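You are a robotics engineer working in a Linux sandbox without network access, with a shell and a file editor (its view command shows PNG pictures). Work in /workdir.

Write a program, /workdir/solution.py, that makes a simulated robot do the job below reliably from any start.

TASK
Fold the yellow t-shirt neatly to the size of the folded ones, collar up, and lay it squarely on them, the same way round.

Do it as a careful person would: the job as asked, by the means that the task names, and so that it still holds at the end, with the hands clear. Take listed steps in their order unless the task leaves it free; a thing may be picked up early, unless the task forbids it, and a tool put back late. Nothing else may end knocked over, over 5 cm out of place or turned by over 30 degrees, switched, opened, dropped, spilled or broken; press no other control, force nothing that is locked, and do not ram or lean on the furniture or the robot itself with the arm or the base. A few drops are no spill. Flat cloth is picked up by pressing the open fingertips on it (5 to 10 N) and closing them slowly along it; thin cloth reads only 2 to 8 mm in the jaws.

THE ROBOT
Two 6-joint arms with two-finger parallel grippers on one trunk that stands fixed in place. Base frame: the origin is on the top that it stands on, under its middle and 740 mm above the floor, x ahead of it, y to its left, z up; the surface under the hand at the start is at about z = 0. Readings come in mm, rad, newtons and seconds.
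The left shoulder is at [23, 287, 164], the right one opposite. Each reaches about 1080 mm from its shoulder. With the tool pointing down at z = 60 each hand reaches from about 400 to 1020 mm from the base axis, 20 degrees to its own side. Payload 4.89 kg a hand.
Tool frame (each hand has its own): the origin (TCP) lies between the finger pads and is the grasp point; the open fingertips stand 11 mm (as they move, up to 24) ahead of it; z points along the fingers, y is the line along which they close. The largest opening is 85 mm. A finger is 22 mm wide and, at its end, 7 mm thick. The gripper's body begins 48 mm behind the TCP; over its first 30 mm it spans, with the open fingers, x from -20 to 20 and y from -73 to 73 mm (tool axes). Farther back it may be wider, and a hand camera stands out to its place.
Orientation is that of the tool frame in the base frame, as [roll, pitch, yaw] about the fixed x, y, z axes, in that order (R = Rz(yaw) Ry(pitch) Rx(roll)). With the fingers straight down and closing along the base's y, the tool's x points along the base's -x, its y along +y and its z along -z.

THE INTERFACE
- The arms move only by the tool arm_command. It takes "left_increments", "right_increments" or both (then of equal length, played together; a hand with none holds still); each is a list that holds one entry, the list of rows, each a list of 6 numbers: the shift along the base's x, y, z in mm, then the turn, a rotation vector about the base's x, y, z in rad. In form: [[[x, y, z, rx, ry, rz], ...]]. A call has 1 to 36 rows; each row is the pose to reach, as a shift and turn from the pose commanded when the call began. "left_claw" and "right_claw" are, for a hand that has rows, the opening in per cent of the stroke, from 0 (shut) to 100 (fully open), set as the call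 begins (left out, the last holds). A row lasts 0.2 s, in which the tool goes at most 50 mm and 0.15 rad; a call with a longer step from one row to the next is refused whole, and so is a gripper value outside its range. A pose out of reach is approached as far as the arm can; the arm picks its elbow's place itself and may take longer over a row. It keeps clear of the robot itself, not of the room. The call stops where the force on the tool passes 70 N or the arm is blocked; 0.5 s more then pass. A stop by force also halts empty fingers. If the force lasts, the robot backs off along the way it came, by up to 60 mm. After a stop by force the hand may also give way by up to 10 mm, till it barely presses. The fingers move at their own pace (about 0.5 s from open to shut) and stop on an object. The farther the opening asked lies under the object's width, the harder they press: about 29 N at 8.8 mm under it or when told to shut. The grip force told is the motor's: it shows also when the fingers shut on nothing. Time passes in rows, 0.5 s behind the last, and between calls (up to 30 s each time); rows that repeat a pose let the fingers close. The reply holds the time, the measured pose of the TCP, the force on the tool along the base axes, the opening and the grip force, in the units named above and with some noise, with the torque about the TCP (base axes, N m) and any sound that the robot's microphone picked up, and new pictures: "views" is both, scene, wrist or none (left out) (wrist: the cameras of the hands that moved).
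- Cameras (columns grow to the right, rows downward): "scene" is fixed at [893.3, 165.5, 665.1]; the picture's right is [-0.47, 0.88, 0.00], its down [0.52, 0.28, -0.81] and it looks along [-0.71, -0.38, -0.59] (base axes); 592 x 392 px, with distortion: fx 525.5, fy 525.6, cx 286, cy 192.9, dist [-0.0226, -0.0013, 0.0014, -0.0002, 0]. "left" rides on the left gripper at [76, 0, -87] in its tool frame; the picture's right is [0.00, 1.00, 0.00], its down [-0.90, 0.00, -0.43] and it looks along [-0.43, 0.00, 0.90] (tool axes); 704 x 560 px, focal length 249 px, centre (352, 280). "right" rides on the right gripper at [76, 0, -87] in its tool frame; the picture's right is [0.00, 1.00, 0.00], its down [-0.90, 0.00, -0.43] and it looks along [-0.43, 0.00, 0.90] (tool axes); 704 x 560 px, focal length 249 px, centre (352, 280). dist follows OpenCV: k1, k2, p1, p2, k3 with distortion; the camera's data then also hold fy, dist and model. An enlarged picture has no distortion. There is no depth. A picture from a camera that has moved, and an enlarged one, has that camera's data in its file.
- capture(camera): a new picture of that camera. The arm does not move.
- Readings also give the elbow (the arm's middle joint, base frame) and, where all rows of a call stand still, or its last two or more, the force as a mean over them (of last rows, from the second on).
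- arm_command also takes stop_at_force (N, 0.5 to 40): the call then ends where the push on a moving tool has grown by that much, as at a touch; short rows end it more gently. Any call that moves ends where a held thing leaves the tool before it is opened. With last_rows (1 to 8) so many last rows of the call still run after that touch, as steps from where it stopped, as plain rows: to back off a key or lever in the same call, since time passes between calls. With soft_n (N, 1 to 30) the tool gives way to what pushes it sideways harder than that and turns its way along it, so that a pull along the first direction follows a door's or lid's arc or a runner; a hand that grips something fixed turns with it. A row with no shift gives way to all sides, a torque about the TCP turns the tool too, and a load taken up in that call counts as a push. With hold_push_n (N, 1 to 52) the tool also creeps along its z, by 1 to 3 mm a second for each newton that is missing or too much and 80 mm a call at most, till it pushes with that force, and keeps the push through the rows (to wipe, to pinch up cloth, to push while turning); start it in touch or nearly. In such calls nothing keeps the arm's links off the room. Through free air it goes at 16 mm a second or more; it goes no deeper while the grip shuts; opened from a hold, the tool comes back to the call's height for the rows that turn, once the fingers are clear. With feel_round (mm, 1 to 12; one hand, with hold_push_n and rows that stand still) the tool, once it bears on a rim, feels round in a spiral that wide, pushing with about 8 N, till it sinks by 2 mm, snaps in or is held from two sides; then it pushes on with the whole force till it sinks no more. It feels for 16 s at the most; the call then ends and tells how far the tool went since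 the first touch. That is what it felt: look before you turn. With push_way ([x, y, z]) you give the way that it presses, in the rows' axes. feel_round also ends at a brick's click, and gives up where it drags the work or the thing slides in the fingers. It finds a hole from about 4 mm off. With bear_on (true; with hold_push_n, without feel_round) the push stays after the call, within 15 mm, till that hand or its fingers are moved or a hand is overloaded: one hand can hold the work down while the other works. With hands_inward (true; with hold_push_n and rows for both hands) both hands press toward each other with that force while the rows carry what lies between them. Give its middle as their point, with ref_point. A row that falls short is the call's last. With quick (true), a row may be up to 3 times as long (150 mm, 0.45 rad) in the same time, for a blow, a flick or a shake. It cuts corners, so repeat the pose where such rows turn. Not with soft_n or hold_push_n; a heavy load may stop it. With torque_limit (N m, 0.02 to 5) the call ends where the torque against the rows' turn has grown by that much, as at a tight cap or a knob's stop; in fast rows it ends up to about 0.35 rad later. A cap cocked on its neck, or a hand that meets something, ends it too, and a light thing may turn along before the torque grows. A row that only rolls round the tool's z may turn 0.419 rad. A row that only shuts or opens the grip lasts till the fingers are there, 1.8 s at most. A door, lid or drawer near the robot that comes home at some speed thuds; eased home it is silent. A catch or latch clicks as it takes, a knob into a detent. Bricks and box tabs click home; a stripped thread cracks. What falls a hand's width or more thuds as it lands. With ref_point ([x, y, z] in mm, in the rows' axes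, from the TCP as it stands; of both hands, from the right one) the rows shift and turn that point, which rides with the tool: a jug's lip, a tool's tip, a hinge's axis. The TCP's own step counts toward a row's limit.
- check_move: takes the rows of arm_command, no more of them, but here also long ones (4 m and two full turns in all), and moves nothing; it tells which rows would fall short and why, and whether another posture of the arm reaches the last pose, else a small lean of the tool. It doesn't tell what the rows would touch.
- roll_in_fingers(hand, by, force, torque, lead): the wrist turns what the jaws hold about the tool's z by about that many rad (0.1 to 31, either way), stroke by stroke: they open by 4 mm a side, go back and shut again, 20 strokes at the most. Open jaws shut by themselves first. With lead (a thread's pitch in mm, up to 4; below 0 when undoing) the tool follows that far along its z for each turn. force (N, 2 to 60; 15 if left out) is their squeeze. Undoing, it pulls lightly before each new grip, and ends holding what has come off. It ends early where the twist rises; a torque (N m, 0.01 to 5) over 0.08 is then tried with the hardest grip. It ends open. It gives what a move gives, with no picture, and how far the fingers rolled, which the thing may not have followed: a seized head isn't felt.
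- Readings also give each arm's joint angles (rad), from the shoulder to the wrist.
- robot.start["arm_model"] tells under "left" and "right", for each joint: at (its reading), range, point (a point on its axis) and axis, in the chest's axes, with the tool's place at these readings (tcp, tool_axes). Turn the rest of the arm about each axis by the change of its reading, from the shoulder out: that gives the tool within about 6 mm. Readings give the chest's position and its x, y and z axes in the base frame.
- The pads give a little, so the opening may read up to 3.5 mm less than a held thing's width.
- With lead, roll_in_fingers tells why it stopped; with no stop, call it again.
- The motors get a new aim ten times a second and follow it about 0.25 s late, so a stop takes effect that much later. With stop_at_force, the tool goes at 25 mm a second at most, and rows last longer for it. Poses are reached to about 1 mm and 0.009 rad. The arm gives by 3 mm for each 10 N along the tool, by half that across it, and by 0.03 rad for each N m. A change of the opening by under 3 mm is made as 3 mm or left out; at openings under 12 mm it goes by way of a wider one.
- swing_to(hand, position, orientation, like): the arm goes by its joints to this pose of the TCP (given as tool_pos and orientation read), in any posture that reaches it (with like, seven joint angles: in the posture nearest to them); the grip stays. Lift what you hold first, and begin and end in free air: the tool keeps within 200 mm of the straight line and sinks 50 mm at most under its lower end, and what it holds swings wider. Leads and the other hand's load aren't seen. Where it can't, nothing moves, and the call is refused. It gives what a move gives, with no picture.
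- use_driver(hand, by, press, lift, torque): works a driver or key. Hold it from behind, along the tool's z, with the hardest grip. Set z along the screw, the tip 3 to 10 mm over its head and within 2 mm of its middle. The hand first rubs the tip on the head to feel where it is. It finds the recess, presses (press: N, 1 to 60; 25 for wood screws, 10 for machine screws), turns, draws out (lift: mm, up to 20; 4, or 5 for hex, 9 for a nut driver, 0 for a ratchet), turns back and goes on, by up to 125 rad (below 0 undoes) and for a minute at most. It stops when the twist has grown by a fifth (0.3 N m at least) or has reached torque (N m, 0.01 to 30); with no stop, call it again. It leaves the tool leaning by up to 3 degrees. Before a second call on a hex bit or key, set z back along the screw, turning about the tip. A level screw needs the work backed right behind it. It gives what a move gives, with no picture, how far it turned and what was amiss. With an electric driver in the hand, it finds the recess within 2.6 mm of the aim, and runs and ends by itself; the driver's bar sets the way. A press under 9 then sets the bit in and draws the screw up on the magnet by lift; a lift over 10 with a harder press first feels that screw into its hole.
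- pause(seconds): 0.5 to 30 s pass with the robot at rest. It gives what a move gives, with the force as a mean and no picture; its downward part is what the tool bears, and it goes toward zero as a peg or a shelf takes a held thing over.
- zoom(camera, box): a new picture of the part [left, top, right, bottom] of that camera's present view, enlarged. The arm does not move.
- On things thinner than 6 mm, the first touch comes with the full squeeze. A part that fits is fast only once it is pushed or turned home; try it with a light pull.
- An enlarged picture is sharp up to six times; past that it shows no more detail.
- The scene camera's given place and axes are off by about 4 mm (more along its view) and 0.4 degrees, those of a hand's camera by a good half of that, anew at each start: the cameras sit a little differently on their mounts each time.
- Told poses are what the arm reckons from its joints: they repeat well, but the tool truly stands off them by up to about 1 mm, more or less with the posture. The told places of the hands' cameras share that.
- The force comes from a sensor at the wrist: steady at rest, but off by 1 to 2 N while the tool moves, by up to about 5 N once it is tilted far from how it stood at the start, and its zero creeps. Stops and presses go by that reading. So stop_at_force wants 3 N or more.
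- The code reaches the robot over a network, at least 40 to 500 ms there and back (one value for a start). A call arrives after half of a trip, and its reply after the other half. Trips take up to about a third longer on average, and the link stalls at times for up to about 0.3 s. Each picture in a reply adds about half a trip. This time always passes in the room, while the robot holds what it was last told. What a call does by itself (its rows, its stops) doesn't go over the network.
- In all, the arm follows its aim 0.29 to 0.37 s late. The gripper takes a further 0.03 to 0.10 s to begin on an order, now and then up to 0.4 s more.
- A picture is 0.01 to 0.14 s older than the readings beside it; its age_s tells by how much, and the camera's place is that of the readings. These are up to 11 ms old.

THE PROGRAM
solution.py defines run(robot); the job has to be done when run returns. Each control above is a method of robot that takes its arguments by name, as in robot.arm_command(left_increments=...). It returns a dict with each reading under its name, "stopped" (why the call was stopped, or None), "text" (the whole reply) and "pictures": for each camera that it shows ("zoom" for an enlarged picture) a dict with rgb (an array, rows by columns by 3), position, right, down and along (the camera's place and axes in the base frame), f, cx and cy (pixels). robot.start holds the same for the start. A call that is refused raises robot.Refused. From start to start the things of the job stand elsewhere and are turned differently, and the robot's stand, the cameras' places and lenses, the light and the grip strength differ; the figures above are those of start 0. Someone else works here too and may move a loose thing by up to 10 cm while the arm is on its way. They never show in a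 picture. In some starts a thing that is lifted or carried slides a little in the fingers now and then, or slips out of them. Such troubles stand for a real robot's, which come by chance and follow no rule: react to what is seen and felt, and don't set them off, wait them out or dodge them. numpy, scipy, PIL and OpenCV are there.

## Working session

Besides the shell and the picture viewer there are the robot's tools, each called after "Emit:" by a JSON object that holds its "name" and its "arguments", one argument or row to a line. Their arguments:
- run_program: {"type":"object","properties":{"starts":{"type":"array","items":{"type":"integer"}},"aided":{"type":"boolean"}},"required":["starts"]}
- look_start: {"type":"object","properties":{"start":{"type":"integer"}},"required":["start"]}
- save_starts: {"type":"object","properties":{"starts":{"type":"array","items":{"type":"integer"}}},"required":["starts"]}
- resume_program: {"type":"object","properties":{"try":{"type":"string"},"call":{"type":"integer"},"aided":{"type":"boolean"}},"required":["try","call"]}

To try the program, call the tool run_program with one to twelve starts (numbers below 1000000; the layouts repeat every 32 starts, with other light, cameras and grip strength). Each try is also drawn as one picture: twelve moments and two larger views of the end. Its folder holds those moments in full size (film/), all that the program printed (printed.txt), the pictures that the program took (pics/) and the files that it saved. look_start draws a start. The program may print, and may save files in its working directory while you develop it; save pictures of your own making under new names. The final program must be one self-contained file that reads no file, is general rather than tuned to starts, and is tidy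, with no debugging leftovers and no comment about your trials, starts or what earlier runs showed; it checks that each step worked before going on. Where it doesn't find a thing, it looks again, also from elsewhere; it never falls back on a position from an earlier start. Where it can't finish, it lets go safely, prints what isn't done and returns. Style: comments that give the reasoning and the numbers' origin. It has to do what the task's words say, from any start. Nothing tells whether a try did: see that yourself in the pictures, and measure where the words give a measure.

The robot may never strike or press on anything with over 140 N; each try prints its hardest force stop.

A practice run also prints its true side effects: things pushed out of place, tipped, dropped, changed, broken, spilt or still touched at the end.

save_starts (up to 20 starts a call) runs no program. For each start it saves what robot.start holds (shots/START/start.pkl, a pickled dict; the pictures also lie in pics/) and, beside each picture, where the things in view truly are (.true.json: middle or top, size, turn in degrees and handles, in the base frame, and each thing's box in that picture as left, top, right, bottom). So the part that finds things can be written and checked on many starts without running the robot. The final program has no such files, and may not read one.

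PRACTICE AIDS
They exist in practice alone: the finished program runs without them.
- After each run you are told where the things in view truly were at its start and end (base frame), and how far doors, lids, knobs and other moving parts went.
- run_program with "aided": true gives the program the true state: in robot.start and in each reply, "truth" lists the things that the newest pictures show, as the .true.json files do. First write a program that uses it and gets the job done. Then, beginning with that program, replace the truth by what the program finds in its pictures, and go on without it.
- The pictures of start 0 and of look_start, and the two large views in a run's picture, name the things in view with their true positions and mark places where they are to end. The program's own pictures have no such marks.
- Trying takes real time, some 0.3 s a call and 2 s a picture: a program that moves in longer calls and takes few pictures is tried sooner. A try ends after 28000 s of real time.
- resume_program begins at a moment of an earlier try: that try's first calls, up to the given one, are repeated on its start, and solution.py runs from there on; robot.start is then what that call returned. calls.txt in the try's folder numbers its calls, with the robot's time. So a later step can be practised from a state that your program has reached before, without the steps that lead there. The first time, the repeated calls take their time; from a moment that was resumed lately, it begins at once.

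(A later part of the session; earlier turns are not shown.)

```bash
cd /workdir; sed -n 1,420p src/p4_job.py
```

```text
# ---------------------------------------------------------------- handling the cloth

AWKWARD = 1.15  # the most that Planner.awkwardness may be for a move to be worth planning
TURNS = np.radians(np.arange(0, 360, 15))
HEAPED = 80000.0  # a shirt that covers fewer mm2 than this, of 133 000, shows no usable outline
LENGTH = 425.0  # from the neck points to the hem, once the shirt has hung from its shoulders


def lean_to(way, degrees):
    """The lean that tips the gripper's body toward a way, so that the fingers trail."""
    return np.radians(degrees) * across(unit(way))


class Grip:
    """A place to pinch, the heading along which the fingers close, and the cloth's top there."""

    def __init__(self, xy, closing, top=6.0, floor=0.0):
        self.xy, self.yaw, self.top, self.floor = np.asarray(xy), closing - np.pi / 2, top, floor

    def approach(self):
        return [Pose(at(self.xy, self.floor + self.top + 70), self.yaw),
                Pose(at(self.xy, self.floor + self.top + 10), self.yaw, "level"),
                Pose(at(self.xy, self.floor + 3), self.yaw, "level")]


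class Station:
    """A place for two hands that hold cloth between them: at v in a frame, either side of its axis."""

    def __init__(self, frame, v, z, span, wish=(0.0, 0.0)):
        self.frame, self.v, self.z, self.span, self.wish = frame, v, z, span, wish

    def bearing(self, side):
        """The heading from the right hand to the left one, if that is on this side of the frame."""
        return wrap(heading(side * self.frame.side) - np.pi / 2)

    def poses(self, side, yaws):
        """yaws: those of the hands when the line between them runs along y."""
        return {hand: Pose(at(self.frame.place((sign * self.span / 2, self.v)), self.z),
                           yaws[hand] + self.bearing(side), wish=self.wish)
                for hand, sign in zip(HANDS, (side, -side))}


def frame_of(grips):
    """The frame midway between two grips, the first of which is on its positive side."""
    return Frame((grips[0].xy + grips[1].xy) / 2, heading(grips[0].xy - grips[1].xy) - np.pi / 2)


def carrying(grips, stations, first=0):
    """The ways that take two grips through stations, for each way of sharing them between the hands."""
    for side in (1, -1):
        held = dict(zip(HANDS, grips[::side]))
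        bearing = Station(frame_of(grips), 0, 0, 0).bearing(side)
        yaws = {hand: grip.yaw - bearing for hand, grip in held.items()}
        poses = [station.poses(side, yaws) for station in stations]
        ways = {hand: held[hand].approach()[first:] + [pair[hand] for pair in poses] for hand in HANDS}
        if not crossed(ways):
            yield ways


def sharing(tracks):
    """Each way of giving one or two tracks to the hands."""
    options = (dict(zip(hands, tracks)) for hands in itertools.permutations(HANDS, len(tracks)))
    return [ways for ways in options if not crossed(ways)]


def folding(grip, target, height, lean):
    """The track that turns a flap over. Its arch is lower than a half circle, so that the flap
    stays slack and does not lift the cloth under it."""
    way = target - grip.xy
    return grip.approach() + [
        Pose(at(grip.xy + way * (1 - np.cos(turn)) / 2,
                3 + (height - 3) * turn / np.pi + 0.38 * np.linalg.norm(way) * np.sin(turn)),
             grip.yaw, wish=lean_to(way, lean * turn / np.pi))
        for turn in np.radians([30, 60, 90, 120, 150, 180])]


def laying(frame, v, span, hang, drag, droop=0):
    """Stations that lay a hanging cloth out with its held edge at v. Going down at 45 degrees pays
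    it out as fast as it lands; the drag at the end pulls out what wrinkles are left. A part that
    droops ahead of the hands would be run over, so the last of the way down then leads backward."""
    places = [(hang + drag + 20, hang + 35), (hang / 2 + drag, hang / 2 + 20), (drag, 22), (0, 10)]
    if droop:
        places[1:3] = [(drag + 30, droop + 15), (drag + 30 + 0.5 * droop, 0.65 * droop), (drag + 30 + 0.8 * droop, 18)]
    return [Station(frame, v + ahead, z, span) for ahead, z in places]


class Job:
    def __init__(self, robot):
        self.room = Room(robot.start)
        self.hands = Hands(robot, self.room.walls)
        self.planner = self.hands.planner
        self.eyes = Eyes(self.hands, self.room)
        self.spot = None  # where the shirt is thought to be
        self.goals = []  # (awkwardness, frame) of the places where it can be folded

    def find_pile(self):
        """Its widest outline is halfway up the top shirt."""
        pile = self.room.pile
        self.room.pile = Pile(self.eyes.look(pile and pile.centre, teal, PILE_TOP - 10))

    def find_shirt(self, height=4):
        shape = self.eyes.look(self.spot, yellow, height)
        self.spot = (shape.outline.min(0) + shape.outline.max(0)) / 2
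        return shape

    # ---- single moves

    def follow(self, ways, **options):
        """A move that has to run to its end, with the cloth still in every hand that had it."""
        holding = [hand for hand in ways if self.hands.holds(hand)]
        stopped = self.hands.move(ways, **options)
        if stopped or not all(map(self.hands.holds, holding)):
            raise Trouble(f"a move went wrong: {stopped or 'the cloth slipped out'}")

    def carry_on(self, ways, **options):
        """A move that goes on if the cloth slips out of a hand: what the other one holds is best
        laid down as planned, and the next picture shows what is left to do."""
        while True:
            holding = sum(map(self.hands.holds, ways))
            stopped = self.hands.move(ways, **options)
            if not stopped:
                return
            self.hands.stay(ways, 2)
            if sum(map(self.hands.holds, ways)) == holding:
                raise Trouble(f"a move went wrong: {stopped}")
            hand, way = next(iter(ways.items()))
            passed = np.argmin([np.linalg.norm(pose.tip - self.hands.pose(hand).tip) for pose in way])
            ways = {hand: way[min(passed + 1, len(way) - 1):] for hand, way in ways.items()}

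    def pinch(self, plan, opening, thick=False):
        """Press the open fingertips on the cloth and shut them. Returns whether all hands hold it."""
        hands = list(plan.ways)
        self.follow(plan.part(0, 1), opening=opening)
        self.hands.move(plan.part(2, 2), step=6, **({"stop_at_force": 5} if thick else {}))
        if thick:
            self.hands.stay(hands, 3, hold_push_n=8)
        self.hands.stay(hands, opening=0, hold_push_n=7)
        if all(map(self.hands.holds, hands)):
            return True
        self.hands.stay(hands, opening=opening)
        return False

    def let_go(self, hands, opening=26, sweep=None):
        """Open, and brush the ridge that the pinch made over in the direction of sweep."""
        self.hands.stay(hands, opening=opening)
        if sweep is not None:
            poses = {hand: self.hands.pose(hand) for hand in hands}
            ways = {hand: [Pose(p.tip + at(30 * unit(sweep), 6), p.yaw, wish=p.lean)]
                    for hand, p in poses.items()}
            if self.hands.plan(ways).gap >= LEAST_GAP:
                self.hands.move(ways, step=15)

    def stretch(self, span):
        """Draw the hands apart until the cloth is taut, at most to span. Returns their distance."""
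        left, right = (self.hands.pose(hand) for hand in HANDS)
        middle, half = (left.tip + right.tip) / 2, span / 2 * unit(left.tip - right.tip)
        self.hands.move({"left": [Pose(middle + half, left.yaw, wish=left.lean)],
                         "right": [Pose(middle - half, right.yaw, wish=right.lean)]},
                        step=6, stop_at_force=3)
        return np.linalg.norm(self.hands.pose("left").tip - self.hands.pose("right").tip)

    def put_down(self):
        """After a mishap: trail whatever is still held down onto free table and let it go."""
        holding = [hand for hand in HANDS if self.hands.holds(hand)]
        try:
            if holding:
                poses = {hand: self.hands.pose(hand) for hand in holding}
                self.spot = self.goals[0][1].place((0, 200))
                shift = self.spot - np.mean([pose.tip[:2] for pose in poses.values()], 0)
                for hand in set(HANDS) - set(holding):
                    self.hands.move({hand: [parked(hand)]}, opening=40)
                self.hands.move({hand: [Pose(at(p.tip[:2] + shift / 2, max(p.tip[2], 150)), p.yaw),
                                        Pose(at(p.tip[:2] + shift, 60), p.yaw)]
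                                 for hand, p in poses.items()})
        except Trouble:
            pass
        self.hands.stay(HANDS, opening=40)

    # ---- spreading the shirt out

    def fold_awkwardness(self, frame, limit=AWKWARD):
        """How hard the folds would be for the arms, with the shirt lying face down in this frame."""
        worst = self.planner.awkwardness(self.finish_options(frame), limit)
        for side in (1, -1):
            if worst < limit:
                tracks = [self.side_track(frame, side, uv)[2::6]
                          for uv in ((side * 229, 127), (side * 140, LENGTH - 18))]
                worst = max(worst, self.planner.awkwardness(sharing(tracks), limit))
        return worst

    def choose_goals(self):
        """Places for the folds, turned no more from the pile than two hands can turn the shirt."""
        facing = self.room.pile.frame.angle + np.pi
        angles = [angle for angle in TURNS if abs(wrap(angle - facing)) < np.radians(110)]
        outline = PATTERN * (1, LENGTH / 405)
        for overlap in (0, 25):
            goals = [(self.fold_awkwardness(frame), frame)
                     for frame in self.room.places(outline, angles, overlap)]
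            self.goals = sorted(((cost + 0.5 * max(abs(wrap(frame.angle - facing)) - 0.9, 0), frame)
                                 for cost, frame in goals if cost < AWKWARD), key=lambda goal: goal[0])
            if self.goals:
                return
        raise Trouble("there is no room to fold the shirt")

    def lay_out(self, grips, choices, v, span, hang, drag, droop=0):
        """Lift the shirt by two grips, stretch it and lay it out in the cheapest frame within reach.
        choices: (cost, frame) pairs. Returns False if none is within reach."""
        start, width = frame_of(grips), np.linalg.norm(grips[0].xy - grips[1].xy)
        ranked, least = [], np.inf
        for cost, frame in sorted(choices, key=lambda choice: choice[0]):
            stations = laying(frame, v, span, hang, drag, droop)
            sheet = frame.place([(u, stations[0].v) for u in range(-150, 151, 30)])
            cost += 0.01 * max(30 - self.room.from_posts(sheet).min(), 0)
            limit = min(AWKWARD, least + 0.4 - cost)
            if limit > 0:
                awkward = self.planner.awkwardness(carrying(grips, [stations[0], stations[-1]], first=2), limit)
                if awkward < limit:
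                    ranked.append((cost + awkward, cost, frame))
                    least = min(least, cost + awkward)
        best = (np.inf, None, None)
        for guess, cost, frame in sorted(ranked, key=lambda choice: choice[0])[:10]:
            if guess + 0.15 < best[0]:
                stations = laying(frame, v, span, hang, drag, droop)
                stations[:0] = [Station(start, 0, max(grip.floor for grip in grips) + 130, width),
                                Station(frame, stations[0].v, stations[0].z, width)]
                plan = self.hands.best_plan(carrying(grips, stations), together=[4])
                if plan and cost + plan.cost < best[0]:
                    best = cost + plan.cost, plan, frame
        _, plan, frame = best
        if plan:
            note("lay", cost=plan.cost, angle=np.degrees(frame.angle), at=frame.origin)
        if plan and self.pinch(plan, 30, thick=any(grip.floor for grip in grips)):
            self.carry_on(plan.part(3, 4))
            slack = span - (self.stretch(span + 8) - 8)
            ways = plan.part(6)
            for left, right in zip(ways["left"], ways["right"]):
                inward = slack / 2 * unit(right.tip - left.tip)
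                left.tip, right.tip = left.tip + inward, right.tip - inward
            self.carry_on(ways, step=40)
            self.let_go(HANDS)
            self.spot = frame.place((0, v + hang / 2))
        return plan is not None

    def lay_by_ends(self, shape):
        """Tips that lie far apart and low are mostly corners of the shirt rather than folds, and
        hanging from them it falls open. It is laid out along the table, away from the pile."""
        tips = shape.tips()
        heights = self.eyes.heights(shape) if shape.area < HEAPED else np.zeros(len(shape.points))
        high = [heights[np.linalg.norm(shape.points - tip, axis=1) < 65].mean() for tip in tips]
        pairs = sorted(itertools.combinations(range(len(tips)), 2), key=lambda pair: (
            6 * (high[pair[0]] + high[pair[1]]) - np.linalg.norm(tips[pair[0]] - tips[pair[1]])))
        note("tips", tips=tips, high=np.array(high), pair=pairs[0])
        towards_pile = np.pi / 2 * np.sign(self.room.pile.centre[1])
        outline = np.array([[-205, 0], [205, 0], [205, 80], [110, 320], [-110, 320], [-205, 80]])
        choices = [(0.6 * abs(wrap(frame.angle - towards_pile)), frame)
                   for frame in self.room.places(outline, TURNS, overlap=10)]
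        for pair in pairs[:4]:
            ends = tips[list(pair)]
            # The bulk of the shirt is to trail, so that the side that was up stays up.
            if across(ends[0] - ends[1]) @ (shape.centre - ends[0]) > 0:
                ends = ends[::-1]
            spots = [end + 15 * unit(shape.centre - end) for end in ends]
            # The fingers close along the line between the ends, unless something is in the way.
            options = []
            for twists in itertools.product(np.radians([0, -35, 35, -70, 70]), repeat=2):
                grips = [Grip(xy, heading(ends[0] - ends[1]) + twist, 30, PILE_TOP * (self.room.pile.distance(xy) < 5))
                         for xy, twist in zip(spots, twists)]
                cost = self.planner.awkwardness(sharing([grip.approach()[2:] for grip in grips]), AWKWARD)
                if cost < AWKWARD:
                    options.append((cost + 0.3 * np.abs(twists).sum(), grips, twists))
            span = max(420, np.linalg.norm(ends[0] - ends[1]) + 10)
            for cost, grips, twists in sorted(options, key=lambda option: option[0])[:4]:
                note("ends", cost=cost, twists=np.degrees(twists))
                if self.lay_out(grips, choices, 0, span, 345, 10):
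                    return
        raise Trouble("the shirt lies out of the arms' reach")

    def lay_by_shoulders(self, shape, frame):
        """Hanging from its shoulders the shirt straightens out. It goes to a place for folding, or
        else is turned toward one as far as the arms can. Returns False if they cannot do either."""
        SHOULDER = TUNE['shoulder']
        grips, v = [], np.interp(SHOULDER, *HALF_PATTERN[:7].T)
        for side in (1, -1):
            spot, inward = shape.nearest(frame.place((side * SHOULDER, v)))
            grips.append(Grip(spot + 13 * inward, heading(across(inward))))
        move = v + 12, 2 * SHOULDER + 10, LENGTH - v - 25, 30, TUNE["droop"]
        if self.lay_out(grips, self.goals, *move):
            return True
        wanted = self.goals[0][1].angle
        angles = [a for a in TURNS if abs(wrap(a - wanted)) < abs(wrap(frame.angle - wanted))]
        outline = np.clip(PATTERN, (-180, 0), (180, 330))
        return self.lay_out(grips, [(abs(wrap(place.angle - wanted)), place)
                                    for place in self.room.places(outline, angles, overlap=10)], *move)

    def spread(self):
        """Work on the shirt until it lies flat and face down. Returns its silhouette and frame."""
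        for _ in range(TUNE["spreads"]):
            shape = self.find_shirt()
            fit = fit_shirt(shape)
            frame, misfit = on_neck(shape, fit.frame)
            note("spread", score=fit.score, area=shape.area, misfit=misfit, print=shape.print_area, at=frame.origin, angle=np.degrees(frame.angle))
            if shape.area > HEAPED and shape.print_area < 100:
                if misfit < 2.8 and lies_flat(shape, frame):
                    if self.fold_awkwardness(on_axis(shape, frame), AWKWARD + 0.2) < AWKWARD + 0.2:
                        return shape, frame
                if misfit < TUNE["misfit"] and self.lay_by_shoulders(shape, frame if misfit < 2.8 else fit.frame):
                    continue
            self.lay_by_ends(shape)
        raise Trouble("the shirt does not come to lie flat")

    # ---- folding

    def side_track(self, frame, side, uv, height=15):
        """The pinch gathers cloth and the bend uses some, which brings the fold 7 mm farther in."""
        mirror = side * (np.interp(uv[1], (127, 407), TUNE['widths']) + 14) - uv[0]
        return folding(Grip(frame.place(uv), frame.angle + np.pi / 2, 8),
                       frame.place((mirror, uv[1])), height, TUNE["side_lean"])

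    def fold_sides(self, shape, frame):
        """Fold each side over onto the back, by its sleeve and its hem corner, until nothing of
        it sticks out. Returns the silhouette and frame of the strip."""
        frame, half = on_axis(shape, frame), self.room.pile.width / 2
        for side, height in ((1, 15), (-1, 22)):
            for attempt in range(4):
                local, spots = frame.local(shape.outline) * (side, 1), []
                upper, lower = local[local[:, 1] < 250], local[local[:, 1] >= 250]
                if upper[:, 0].max() > half + 24:
                    spots.append(upper[upper[:, 0] > upper[:, 0].max() - 2].mean(0) + (-17, 3))
                if lower[:, 0].max() > half + 24:
                    out = lower[lower[:, 0] > half + 18]
                    v = out[(out @ (1, 1)).argmax(), 1] - 18
                    spots.append(((side * shape.ends(frame, v=v)).max() - 12, v))
                note("side", side=side, spots=np.array(spots))
                if not spots:
                    break
                tracks = [self.side_track(frame, side, (side * u, v), height) for u, v in spots]
                plan = (self.hands.best_plan(sharing(tracks)) if len(tracks) == 1 or np.linalg.norm(
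                    tracks[0][0].tip - tracks[1][0].tip) > 120 else None) or self.hands.best_plan(sharing(tracks[:1]))
                if attempt == 3 or not plan:
                    raise Trouble("a side cannot be folded in")
                if self.pinch(plan, 26):
                    self.carry_on(plan.part(3), step=32)
                    self.let_go(list(plan.ways), sweep=-side * frame.side)
                shape = self.find_shirt(8)
                moved, misfit = on_neck(shape, frame)
                note("neck", misfit=misfit, shift=frame.local(moved.origin))
                # The neck is found to about 4 mm; more than that, and the fold has dragged the shirt.
                if misfit < 2.8 and np.linalg.norm(moved.origin - frame.origin) > 7:
                    hem = frame.place((0, LENGTH))
                    frame = Frame(moved.origin, heading(hem - moved.origin))
        return shape, frame

    # ---- onto the pile

    def shoulder_grips(self, frame):
        u, v, _ = TUNE["grip"]
        return [Grip(frame.place((side * u, v)), frame.angle, 25) for side in (1, -1)]

    def zigzag(self, length):
        """Stations that lower the hanging strip onto the pile: hem first, out toward the folded
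        edge with the front down, and back again, which turns the collar up."""
        pile, (u, v, _) = self.room.pile, TUNE["grip"]
        back = Frame(pile.frame.origin, pile.frame.angle + np.pi)
        hang, hem = length - v - 16, 2 * pile.length + TUNE["hem"] - length
        turn = pile.length + TUNE["over"]
        top = PILE_TOP + hang - (turn - hem)
        wish = lean_to(back.down, TUNE["end_lean"])
        return [Station(back, 25 - hem, PILE_TOP + hang + 40, 2 * u), Station(back, -hem, PILE_TOP + hang, 2 * u),
                Station(back, -turn, top, 2 * u),
                Station(back, -(turn + v) / 2 + 10, (top + PILE_TOP + 24) / 2 + 25, 2 * u, wish / 2),
                Station(back, -v - TUNE["short"], PILE_TOP + 24, 2 * u, wish)]

    def finish_options(self, frame):
        over_pile = Station(Frame(self.room.pile.centre, self.room.pile.frame.angle + np.pi), 0, 260, 150)
        return [{hand: way[:1] for hand, way in ways.items()}
                for ways in carrying(self.shoulder_grips(frame), [over_pile], first=2)]

    def landing_errors(self):
        """How far the half that lies on the pile is off: sideways near the hem and near the fold,
        and lengthways. Beyond 160 mm from the pile's collar end the hanging half hides it."""
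        frame = self.room.pile.frame
        mask, seen = self.eyes.glance(yellow, PILE_TOP + 12)
        mask = largest(mask & (frame.local(GRID)[..., 1] < 160) & (self.room.pile.distance(GRID) < 70))
        if mask.sum() * CELL ** 2 < 8000:
            return np.zeros(3)
        local = frame.local(GRID[mask])
        hem = np.percentile(local[:, 1], 3) - 4
        near, far = (np.percentile(part[:, 0], (1, 99))
                     for part in (local[local[:, 1] < hem + 55], local[local[:, 1] > 125]))
        in_view = sample(seen * 1.0, frame.place((0, hem - 15))) > 0.5
        note("landed", near=near, far=far, hem=hem, in_view=in_view)
        if min(np.ptp(near), np.ptp(far)) < 130:
            return np.zeros(3)
        return np.array([near.mean(), far.mean(), in_view * (hem - TUNE["hem_at"])])

    def land(self, plan):
        """Lay the lower half on the pile, and lift it to try again while it lies askew. Returns the
        plan as corrected."""
        frame, aim = self.room.pile.frame, np.zeros(3)
        for attempt in range(TUNE["landings"]):
            hem, fold = (at(aim[i] * frame.side + aim[2] * frame.down, 0) for i in (0, 1))
            aimed = plan.shifted({5: hem, 6: hem, 7: fold + at((0, 0), aim[2]) - at(aim[2] * frame.down, 0), 8: fold / 3})
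            self.follow(aimed.part(5, 5) if attempt == 0 else {hand: way[-1:] for hand, way in aimed.part(5, 5).items()}, step=40)
            self.follow(aimed.part(6, 7), step=TUNE["speed"])
            errors = self.landing_errors()
            if attempt + 1 == TUNE["landings"] or (np.abs(errors) < (7, 7, 14)).all():
                return aimed
            self.follow(aimed.back(7, 5), step=40)
            aim = np.clip(aim - TUNE["gain"] * errors, -35, 35)

    def finish(self, shape, frame):
        frame = centred(shape, frame)
        length = np.mean([shape.ends(frame, u=u)[1] for u in (-50, 0, 50)])
        note("strip", length=length, widths=np.array([shape.ends(frame, v=v) for v in (60, 150, 250, 380)]))
        grips = self.shoulder_grips(frame)
        stations = self.zigzag(length)
        start, span = frame_of(grips), stations[0].span
        stations[:0] = [Station(start, 30, 150, span), Station(start, 60, stations[0].z - PILE_TOP, span)]
        plan = self.hands.best_plan(carrying(grips, stations), together=[5])
        if not plan or not self.pinch(plan, TUNE["grip"][2], thick=True):
```

```bash
cd /workdir; sed -n 420,500p src/p4_job.py; cat src/p2_see.py; cat src/p3_room.py
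```

```text
        if not plan or not self.pinch(plan, TUNE["grip"][2], thick=True):
            raise Trouble("the strip cannot be taken")
        self.follow(plan.part(3, 4), step=40)
        plan = self.land(plan)
        self.follow(plan.part(8), step=30, views=TUNE["views"])
        self.let_go(HANDS, sweep=-self.room.pile.frame.down)
        self.spot = self.room.pile.centre
        # The way in is the one way out that is known to be clear.
        away = plan.shifted({8: 30 * UP, 9: 45 * UP})
        self.follow(away.back(9, 7))

    def push_in(self, side, u, v):
        """Push an edge that hangs over the pile's side back onto it: first beside the pile, where
        the cloth droops, then just above it. A finger is 11 mm from its middle to its edge."""
        pile = self.room.pile
        rim, low, high = pile.width / 2 + 11, PILE_TOP - 12, PILE_TOP + 4
        spots = ((u + 24, 120), (u + 24, low), (rim + 6, low), (rim + 6, high), (rim - TUNE["push"], high), (rim + 8, 120))
        track = [Pose(at(pile.frame.place((side * u, v)), z), pile.frame.angle - np.pi / 2) for u, z in spots]
        plan = self.hands.best_plan(sharing([track]))
        note("push", side=side, u=u, v=v, ok=plan is not None)
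        if plan:
            self.follow(plan.part(0, 0), opening=40)
            self.follow(plan.part(1), step=20)

    def neat(self):
        pile = self.room.pile
        for attempt in range(3):
            shape = self.find_shirt(PILE_TOP + 14)
            local = pile.frame.local(shape.outline)
            off = np.r_[local.min(0) - (-pile.width / 2, 0), local.max(0) - (pile.width / 2, pile.length)]
            note("result", off=off, fill=100 * shape.area / np.prod(np.ptp(local, axis=0)), print=shape.print_area)
            side = 1 if off[2] > -off[0] else -1
            out = side * local[:, 0]
            if attempt == 2 or out.max() < pile.width / 2 + 7:
                break
            bulge = local[out > out.max() - 5, 1]
            self.push_in(side, out.max(), np.clip(np.median(bulge), 45, pile.length - 35))
        return np.abs(off).max() < 20


def centred(shape, frame):
    """The frame moved sideways and turned so that it runs down the middle of a strip."""
    top, bottom = (np.mean([shape.ends(frame, v=v + step) for step in (-10, 0, 10)]) for v in (65, 365))
    return Frame(frame.place((top - (bottom - top) * 65 / 300, 0)), frame.angle + np.arctan2(bottom - top, 300))


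def on_axis(shape, frame):
    """The frame turned so that it runs from the neck to the middle of the hem."""
    hem = np.mean([shape.ends(frame, v=v) for v in (320, 340, 360)])
    return Frame(frame.origin, frame.angle + np.arctan2(hem, 340))


def lies_flat(shape, frame):
    """Flat, the shirt covers 133 000 mm2, with both sleeves out and both hem corners in place."""
    if shape.area < 122000 or shape.ends(frame, u=0)[1] < 380:
        return False
    frame = on_axis(shape, frame)
    spots = [(side * u, v) for side in (1, -1) for u, v in ((185, 125), (120, 385))]
    return sample(shape.depth, frame.place(spots)).min() > 0


def run(robot):
    job = Job(robot)
    job.find_pile()
    note("room", table=job.room.table, pile=job.room.pile.centre, angle=np.degrees(job.room.pile.frame.angle), size=np.array([job.room.pile.width, job.room.pile.length]))
    job.choose_goals()
    note("goals", n=len(job.goals), best=np.array([[c * 100, np.degrees(f.angle), *f.place((0, 207))] for c, f in job.goals[:3]]))
    try:
        shape, job.strip = job.fold_sides(*job.spread())
        job.find_pile()
        job.finish(shape, job.strip)
        job.neat()
    except Trouble as why:
        print("not done:", why)
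        note("trouble", why=why)
        job.put_down()
        job.find_shirt()
# ---------------------------------------------------------------- seeing

CELL = 2.0  # mm for each pixel of a top view
CORNER = np.array([-120.0, -900.0])  # the top view covers all of the table that a hand can reach
GRID = CORNER + CELL * np.stack(np.meshgrid(np.arange(460), np.arange(900), indexing="ij"), -1)


def project(picture, points):
    """Pixels of points in the base frame; NaN for those that the camera cannot show."""
    rays = np.asarray(points, float) - picture["position"]
    depth = rays @ picture["along"]
    depth = np.where(depth > 1, depth, np.nan)
    x, y = rays @ picture["right"] / depth, rays @ picture["down"] / depth
    if picture.get("dist") is not None:
        k1, k2, p1, p2, k3 = picture["dist"]
        r2 = np.where(x * x + y * y < 1.5, x * x + y * y, np.nan)
        gain = 1 + r2 * (k1 + r2 * (k2 + r2 * k3))
        x, y = (x * gain + 2 * p1 * x * y + p2 * (r2 + 2 * x * x),
                y * gain + 2 * p2 * x * y + p1 * (r2 + 2 * y * y))
    return np.stack([picture["cx"] + picture["f"] * x,
                     picture["cy"] + picture.get("fy", picture["f"]) * y], -1)


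def top_view(picture, height, rows=None, box=...):
    """The picture's first rows as seen straight from above, true to scale at this height, and
    where that view is valid."""
    pixels = project(picture, np.insert(GRID[box], 2, height, axis=-1))
    pixels = np.nan_to_num(pixels, nan=-9.0).astype(np.float32)
    rgb = cv2.GaussianBlur(np.asarray(picture["rgb"], np.float32)[:rows], (0, 0), 0.7)
    seen = (pixels >= 0).all(-1) & (pixels <= np.array(rgb.shape[1::-1]) - 1).all(-1)
    return cv2.remap(rgb, pixels[..., 0], pixels[..., 1], cv2.INTER_LINEAR), seen


def sample(image, points):
    cells = (np.asarray(points, float) - CORNER) / CELL
    flat = ndimage.map_coordinates(image, cells.reshape(-1, 2).T, order=1, mode="nearest")
    return flat.reshape(cells.shape[:-1])


def largest(mask):
    labels, count = ndimage.label(ndimage.binary_opening(mask))
    if not count:
        return np.zeros_like(mask)
    return ndimage.binary_fill_holes(labels == np.bincount(labels[labels > 0]).argmax())


def yellow(rgb):
    """The shirt has under half as much blue as green, table tops 0.6 and more even in the shade.
    Brown wood is told apart by its red."""
    red, green, blue = np.moveaxis(rgb, -1, 0)
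    return (blue < 0.57 * green - 2) & (green > 15) & (red < 1.45 * green) & (red > 0.85 * green)


def teal(rgb):
    """The folded shirt on top has hardly any red; the robot's blue caps have 0.6 of their green."""
    red, green, blue = np.moveaxis(rgb, -1, 0)
    return (red < 0.45 * green) & (green > 0.65 * blue) & (green > 10)


def printed(rgb):
    """The red and the blue of the print, which is on the shirt's front only."""
    red, green, blue = np.moveaxis(rgb, -1, 0)
    return (red > 1.8 * green + 5) | (blue > 1.3 * red + 5)


def relief(pictures, mask):
    """The cloth's height at each cell of a mask: that at which two pictures of it, taken from
    different places, show the same grain."""
    box = ndimage.find_objects(mask.astype(int))[0]
    weight = ndimage.binary_erosion(mask)[box].astype(np.float32)

    def blur(image, size):
        return (cv2.GaussianBlur(image * weight, (0, 0), size)
                / np.maximum(cv2.GaussianBlur(weight, (0, 0), size), 1e-3))

    levels, likeness = np.arange(0, 80, 4.0), []
    for level in levels:
        lights = [np.log(top_view(picture, level, box=box)[0].sum(-1) + 5) for picture in pictures]
        a, b = (light - blur(light, 2.5) for light in lights)
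        likeness.append(blur(a * b, 4) / np.sqrt(blur(a * a, 4) * blur(b * b, 4) + 1e-12))
    return levels[np.argmax(likeness, 0)][mask[box]]


def find_rim(views, axis, sign, beyond):
    """Where the table ends along an axis, or None: the nearest straight line farther out than
    `beyond` along which the pale top turns dark."""
    dark = looked = 0
    for rgb, seen in views:
        light = rgb.sum(-1)
        pale = seen & (rgb.min(-1) > 0.55 * rgb.max(-1))
        inner = ndimage.binary_erosion(pale, iterations=2)
        valid = ndimage.binary_erosion(seen, iterations=3)
        valid &= np.roll(inner, 5 * sign, axis) & np.roll(inner, 9 * sign, axis)
        valid &= ~ndimage.binary_dilation(seen & (rgb.min(-1) < 0.3 * rgb.max(-1)), iterations=2)
        darkest = ndimage.minimum_filter1d(light, 3, axis)
        dark += (valid & (darkest < 0.72 * np.roll(light, 5 * sign, axis))).sum(1 - axis)
        looked += valid.sum(1 - axis)
    places = CORNER[axis] + CELL * np.arange(len(dark))
    found = places[(dark > 0.7 * looked) & (dark * CELL > 80) & (sign * places > beyond)]
    return sign * (sign * found).min() if len(found) else None


class Frame:
    """A place and direction on the table: v runs along `down`, u across it."""

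    def __init__(self, origin, angle):
        self.origin, self.angle = np.asarray(origin, float), float(angle)
        self.down = direction(angle)
        self.side = across(self.down)

    def place(self, uv):
        return self.origin + np.asarray(uv, float) @ np.array([self.side, self.down])

    def local(self, xy):
        return (np.asarray(xy, float) - self.origin) @ np.array([self.side, self.down]).T


class Shape:
    """A silhouette on the table."""

    def __init__(self, mask, rgb=None):
        self.mask = mask
        if rgb is not None:
            self.print_area = (printed(rgb) & (ndimage.distance_transform_edt(mask) > 3)).sum() * CELL ** 2
        self.area = mask.sum() * CELL ** 2
        self.points = GRID[mask]
        self.centre = self.points.mean(0)
        contours, _ = cv2.findContours(mask.astype(np.uint8), cv2.RETR_EXTERNAL, cv2.CHAIN_APPROX_NONE)
        self.outline = CORNER + CELL * max(contours, key=len)[:, 0, ::-1]
        inside, outside = ndimage.distance_transform_edt(mask), ndimage.distance_transform_edt(~mask)
        self.depth = ndimage.gaussian_filter(CELL * np.where(mask, inside - 0.5, 0.5 - outside), 0.8)

    def outward(self, points):
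        """The outline's outward normal at or near these points."""
        slope = np.stack([sample(self.depth, points - step) - sample(self.depth, points + step)
                          for step in 4 * np.eye(2)], -1)
        return slope / np.maximum(np.linalg.norm(slope, axis=-1, keepdims=True), 1e-6)

    def tips(self):
        """The points of the outline that stand farther from the middle than their neighbours."""
        reach = ndimage.gaussian_filter1d(np.linalg.norm(self.outline - self.centre, axis=1), 2, mode="wrap")
        return self.outline[reach == ndimage.maximum_filter1d(reach, 25, mode="wrap")]

    def nearest(self, point):
        """The outline's nearest point, and its inward normal averaged over a finger's width."""
        spot = self.outline[np.linalg.norm(self.outline - point, axis=1).argmin()]
        around = self.outline[np.linalg.norm(self.outline - spot, axis=1) < 15]
        return spot, -unit(self.outward(around).mean(0))

    def ends(self, frame, u=None, v=None):
        """Where the shape begins and ends on the line at this u, or at this v, in a frame."""
        local = frame.local(self.outline)
        axis, place = (0, u) if v is None else (1, v)
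        hits = local[np.abs(local[:, axis] - place) < 2.5, 1 - axis]
        if not len(hits):
            raise Trouble("the shirt does not lie where it should")
        return np.array([hits.min(), hits.max()])


# Half the outline of the shirt lying flat, in mm: u across, v down from the neck points. It runs
# from the back of the neck over the shoulder, round the sleeve and down the side to the hem.
HALF_PATTERN = np.array([[0, 15], [20, 13], [38, 7], [51, 0], [62, 9], [142, 48], [246, 124],
                         [186, 203], [152, 187], [153, 405], [0, 405]], float)
PATTERN = np.r_[HALF_PATTERN, HALF_PATTERN[-2::-1] * (-1, 1)]


def spaced(line, step):
    """Points at even steps along a line, and the normals to its right."""
    run = np.r_[0, np.cumsum(np.linalg.norm(np.diff(line, axis=0), axis=1))]
    marks = np.arange(step / 2, run[-1], step)
    points, ahead, behind = (np.stack([np.interp(marks + d, run, c) for c in line.T], 1)
                             for d in (0, 3, -3))
    along = ahead - behind
    return points, -across(along.T).T / np.linalg.norm(along, axis=1, keepdims=True)


EDGE_STEP = 7.0
EDGE, EDGE_NORMALS = spaced(PATTERN, EDGE_STEP)
# Any fold makes a straight edge too, so the straight sides and the hem count for less.
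EDGE_WEIGHTS = np.where(EDGE[:, 1] > 230, 0.5, 1.0)


class Fit:
    """The pattern laid over a silhouette, and the parts of its edge that the outline follows."""

    def __init__(self, shape, frame):
        self.shape = shape
        for tolerance in (8.0, 5.0, 4.0, 4.0):
            self.frame = frame
            points = frame.place(EDGE)
            depth, outward = sample(shape.depth, points), shape.outward(points)
            facing = (outward * (frame.place(EDGE_NORMALS) - frame.origin)).sum(1)
            self.match = np.exp(-(depth / tolerance) ** 2) * (facing > 0.85)
            # One Gauss-Newton step for shift and turn; the small diagonal holds what nothing fixes.
            centre = frame.place((0, 150))
            jacobian = np.c_[outward, (across((points - centre).T).T * outward).sum(1) / 200]
            weighted = jacobian.T * self.match
            step = np.linalg.solve(weighted @ jacobian + 0.5 * np.eye(3), weighted @ depth)
            angle = frame.angle + step[2] / 200
            frame = Frame(centre + step[:2] - 150 * direction(angle), angle)
        pattern = PATTERN.astype(np.float32)
        spots = self.frame.local(shape.points[::25])
        self.outside = shape.area * np.mean(
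            [cv2.pointPolygonTest(pattern, tuple(spot), True) < -10 for spot in spots])
        self.score = EDGE_STEP * (self.match * EDGE_WEIGHTS).sum() - self.outside / 150

    def follows(self, uv, within):
        """The share of the pattern's edge near a point that is found in the outline."""
        return self.match[np.linalg.norm(EDGE - uv, axis=1) < within].mean()


def fit_shirt(shape):
    """The best place for the pattern. Each pair of edge points that face the same way votes."""
    rim = shape.outline[::3]
    rim_normals, peaks = shape.outward(rim), []
    for angle in np.radians(np.arange(0, 360, 3)):
        frame = Frame((0, 0), angle)
        i, k = np.nonzero(frame.place(EDGE_NORMALS) @ rim_normals.T > 0.96)
        cells = ((rim[k] - frame.place(EDGE[i] - (0, 150)) - shape.centre) / 5 + 50).astype(int)
        near = ((cells >= 0) & (cells < 100)).all(1)
        votes = np.bincount(cells[near] @ (100, 1), EDGE_WEIGHTS[i][near], 10000).reshape(100, 100)
        votes = cv2.GaussianBlur(votes, (0, 0), 0.8)
        cell = np.array(np.unravel_index(votes.argmax(), votes.shape))
        peaks.append((votes.max(), shape.centre + 5 * (cell - 49.5) - 150 * frame.down, angle))
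    peaks.sort(key=lambda peak: -peak[0])
    return max((Fit(shape, Frame(*peak[1:])) for peak in peaks[:30]), key=lambda fit: fit.score)


def on_neck(shape, frame):
    """The frame moved so that the neckline, with its two points, lies where the pattern has it."""
    local = frame.local(shape.outline)
    us, best = np.arange(-68, 69, 2.0), (np.inf, 0, 0)
    tops = np.array([local[np.abs(local[:, 0] - u) < 1.5, 1].min(initial=999)
                     for u in np.arange(-108, 109, 2.0)])
    for first in range(41):
        offsets = tops[first:first + len(us)] - np.interp(np.abs(us), *HALF_PATTERN[:6].T)
        slant = np.polyval(np.polyfit(us, offsets, 1), us)
        best = min(best, ((offsets - slant).std(), 2 * first - 40, offsets.mean()))
    misfit, u, v = best
    return Frame(frame.place((u, v)), frame.angle), misfit


# ---------------------------------------------------------------- the room

PILE_TOP = 42.0  # two folded shirts of 21 mm
CLEAR_ROWS = 312  # below this row a hand camera sees its own fingers
LOOK_BOX = [162, 10, 542, CLEAR_ROWS]  # from LOOK_HEIGHT it shows 650 by 700 mm of the table
LOOK_HEIGHT, LOOK_LEAN, CAMERA_BEHIND = 500.0, (0.0, 0.1), 64.0
POSTS = np.array([[0, 0, 65], [60, 420, 85], [60, -420, 85]])  # the mast's and the arms' feet


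class Pile:
    """The top folded shirt. Its frame begins at the collar end and runs to the folded edge."""

    def __init__(self, shape):
        self.centre, size, angle = cv2.minAreaRect(shape.outline.astype(np.float32))
        self.centre = np.array(self.centre)
        # The colour test loses about 3 mm all round, where the edge curves into shadow.
        self.width, self.length = min(size) + 6, max(size) + 6
        angle = np.radians(angle) + np.pi / 2 * (size[1] > size[0])
        # Of the collar end only the two neck points reach the rectangle.
        v = (shape.points - self.centre) @ direction(angle)
        angle += np.pi * ((v > max(size) / 2 - 14).sum() < (v < 14 - max(size) / 2).sum())
        self.frame = Frame(self.centre - self.length / 2 * direction(angle), angle)

    def distance(self, points):
        local = np.abs(self.frame.local(points) - (0, self.length / 2))
        return (local - (self.width / 2, self.length / 2)).max(-1)


class Room:
    """The table's bounds (least and greatest x, y), the walls, and the pile."""

    def __init__(self, start):
        # Until a rim is seen, only the room that the robot itself takes up counts as free.
        self.table = np.array([[-220.0, -520.0], [650.0, 520.0]])
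        self.walls = self.table.copy()
        self.pile = None
        self.measure([start["pictures"][hand] for hand in HANDS])

    def measure(self, pictures, open_ends=False):
        """Find the rims. With open_ends the pictures cover both ends, so no rim means none near."""
        views = [top_view(picture, 0, CLEAR_ROWS) for picture in pictures]
        front = find_rim(views, 0, 1, 300)
        if front:
            self.table[1, 0] = front
            # The hands start as far out as 650 mm, so a nearer rim can have no wall behind it.
            self.walls[1, 0] = front if front > 650 else 2000
        views = [(rgb, seen & (GRID[..., 0] < self.table[1, 0] - 6)) for rgb, seen in views]
        for end, sign in enumerate((-1, 1)):
            side = find_rim(views, 1, sign, 480)
            if side or open_ends:
                self.table[end, 1] = self.walls[end, 1] = side or 900 * sign

    @staticmethod
    def from_posts(points):
        return (np.linalg.norm(points[:, None] - POSTS[:, :2], axis=2) - POSTS[:, 2]).min(1)

    def free(self, points):
        """How far (mm) each point is inside the free part of the table."""
        return np.min([(points - self.table[0]).min(1), (self.table[1] - points).min(1),
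                       self.from_posts(points), self.pile.distance(points) - 20], 0)

    def places(self, outline, angles, overlap=0.0):
        """Frames in which an outline lies on free table, well out from the robot."""
        rim, _ = spaced(np.r_[outline, outline[:1]], 20)
        for angle in angles:
            turned = Frame((0, 0), angle).place(np.r_[rim, outline])
            x = min(self.table[1, 0] - 6 - turned[:, 0].max(), 400 - turned[:, 0].mean())
            for y in np.arange(-300, 301, 25) - turned[:, 1].mean():
                if self.free(turned + (x, y)).min() >= -overlap:
                    yield Frame((x, y), angle)


class Eyes:
    """Takes pictures from straight above, with the other hand out of the way."""

    def __init__(self, hands, room):
        self.hands, self.room = hands, room

    def over(self, xy):
        """The pose with the camera above a place, or as near to that as the room allows."""
        tip = np.clip((xy[0] + CAMERA_BEHIND, xy[1]), self.room.walls[0] + 110, self.room.walls[1] - 110)
        return Pose((max(tip[0], 260), tip[1], LOOK_HEIGHT), 0, wish=LOOK_LEAN)

    def search(self, colour):
        """Roughly where the largest patch of a colour is, looking from several places."""
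        for x, spread in ((370, 230), (300, 380), (420, 130)):
            self.hands.travel({"left": self.over((x, spread)), "right": self.over((x, -spread))})
            pictures = [self.hands.robot.capture(camera=hand)["pictures"][hand] for hand in HANDS]
            self.room.measure(pictures, open_ends=True)
            self.hands.planner.known.clear()
            views = [top_view(picture, 25, CLEAR_ROWS) for picture in pictures]
            mask = max((largest(colour(rgb) & seen & self._on_table()) for rgb, seen in views), key=np.sum)
            if mask.sum() * CELL ** 2 > 8000:
                return GRID[mask].mean(0)
        raise Trouble("a shirt is nowhere to be seen")

    def _on_table(self):
        return ((GRID > self.room.table[0]) & (GRID < self.room.table[1] + 30)).all(-1)

    def _picture(self, hand, xy):
        other = other_than(hand)
        self.hands.travel({hand: self.over(xy), other: parked(other)})
        return self.hands.robot.zoom(camera=hand, box=LOOK_BOX)["pictures"]["zoom"]

    def heights(self, shape):
        """The heights of a shape's points. One camera takes both views, so its errors cancel."""
        hand = "left" if shape.centre[1] > 0 else "right"
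        return relief([self._picture(hand, shape.centre + (0, y)) for y in (-80, 80)], shape.mask)

    def glance(self, colour, height):
        """Where either hand's camera sees a colour from where it is now, and where they can see."""
        views = [top_view(self.hands.robot.capture(camera=hand)["pictures"][hand], height) for hand in HANDS]
        return (np.any([colour(rgb) & seen for rgb, seen in views], 0),
                np.any([seen for _, seen in views], 0))

    def look(self, centre, colour, height):
        """The whole silhouette of the thing of this colour, expected near centre."""
        for _ in range(4):
            if centre is None:
                centre = self.search(colour)
            rgb, seen = top_view(self._picture("left" if centre[1] > 0 else "right", centre), height)
            mask = largest(colour(rgb) & seen & self._on_table())
            if mask.sum() * CELL ** 2 < 8000:
                centre = None
                continue
            shape = Shape(mask, rgb)
            cut_off = (ndimage.binary_dilation(mask, iterations=2) & ~seen).any()
            # Seen aslant, a raised edge would seem to lie farther out than it does.
            if not cut_off and np.linalg.norm(shape.centre - centre) < 110:
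                return shape
            centre = (shape.outline.min(0) + shape.outline.max(0)) / 2
        raise Trouble("a shirt cannot be seen whole")
```

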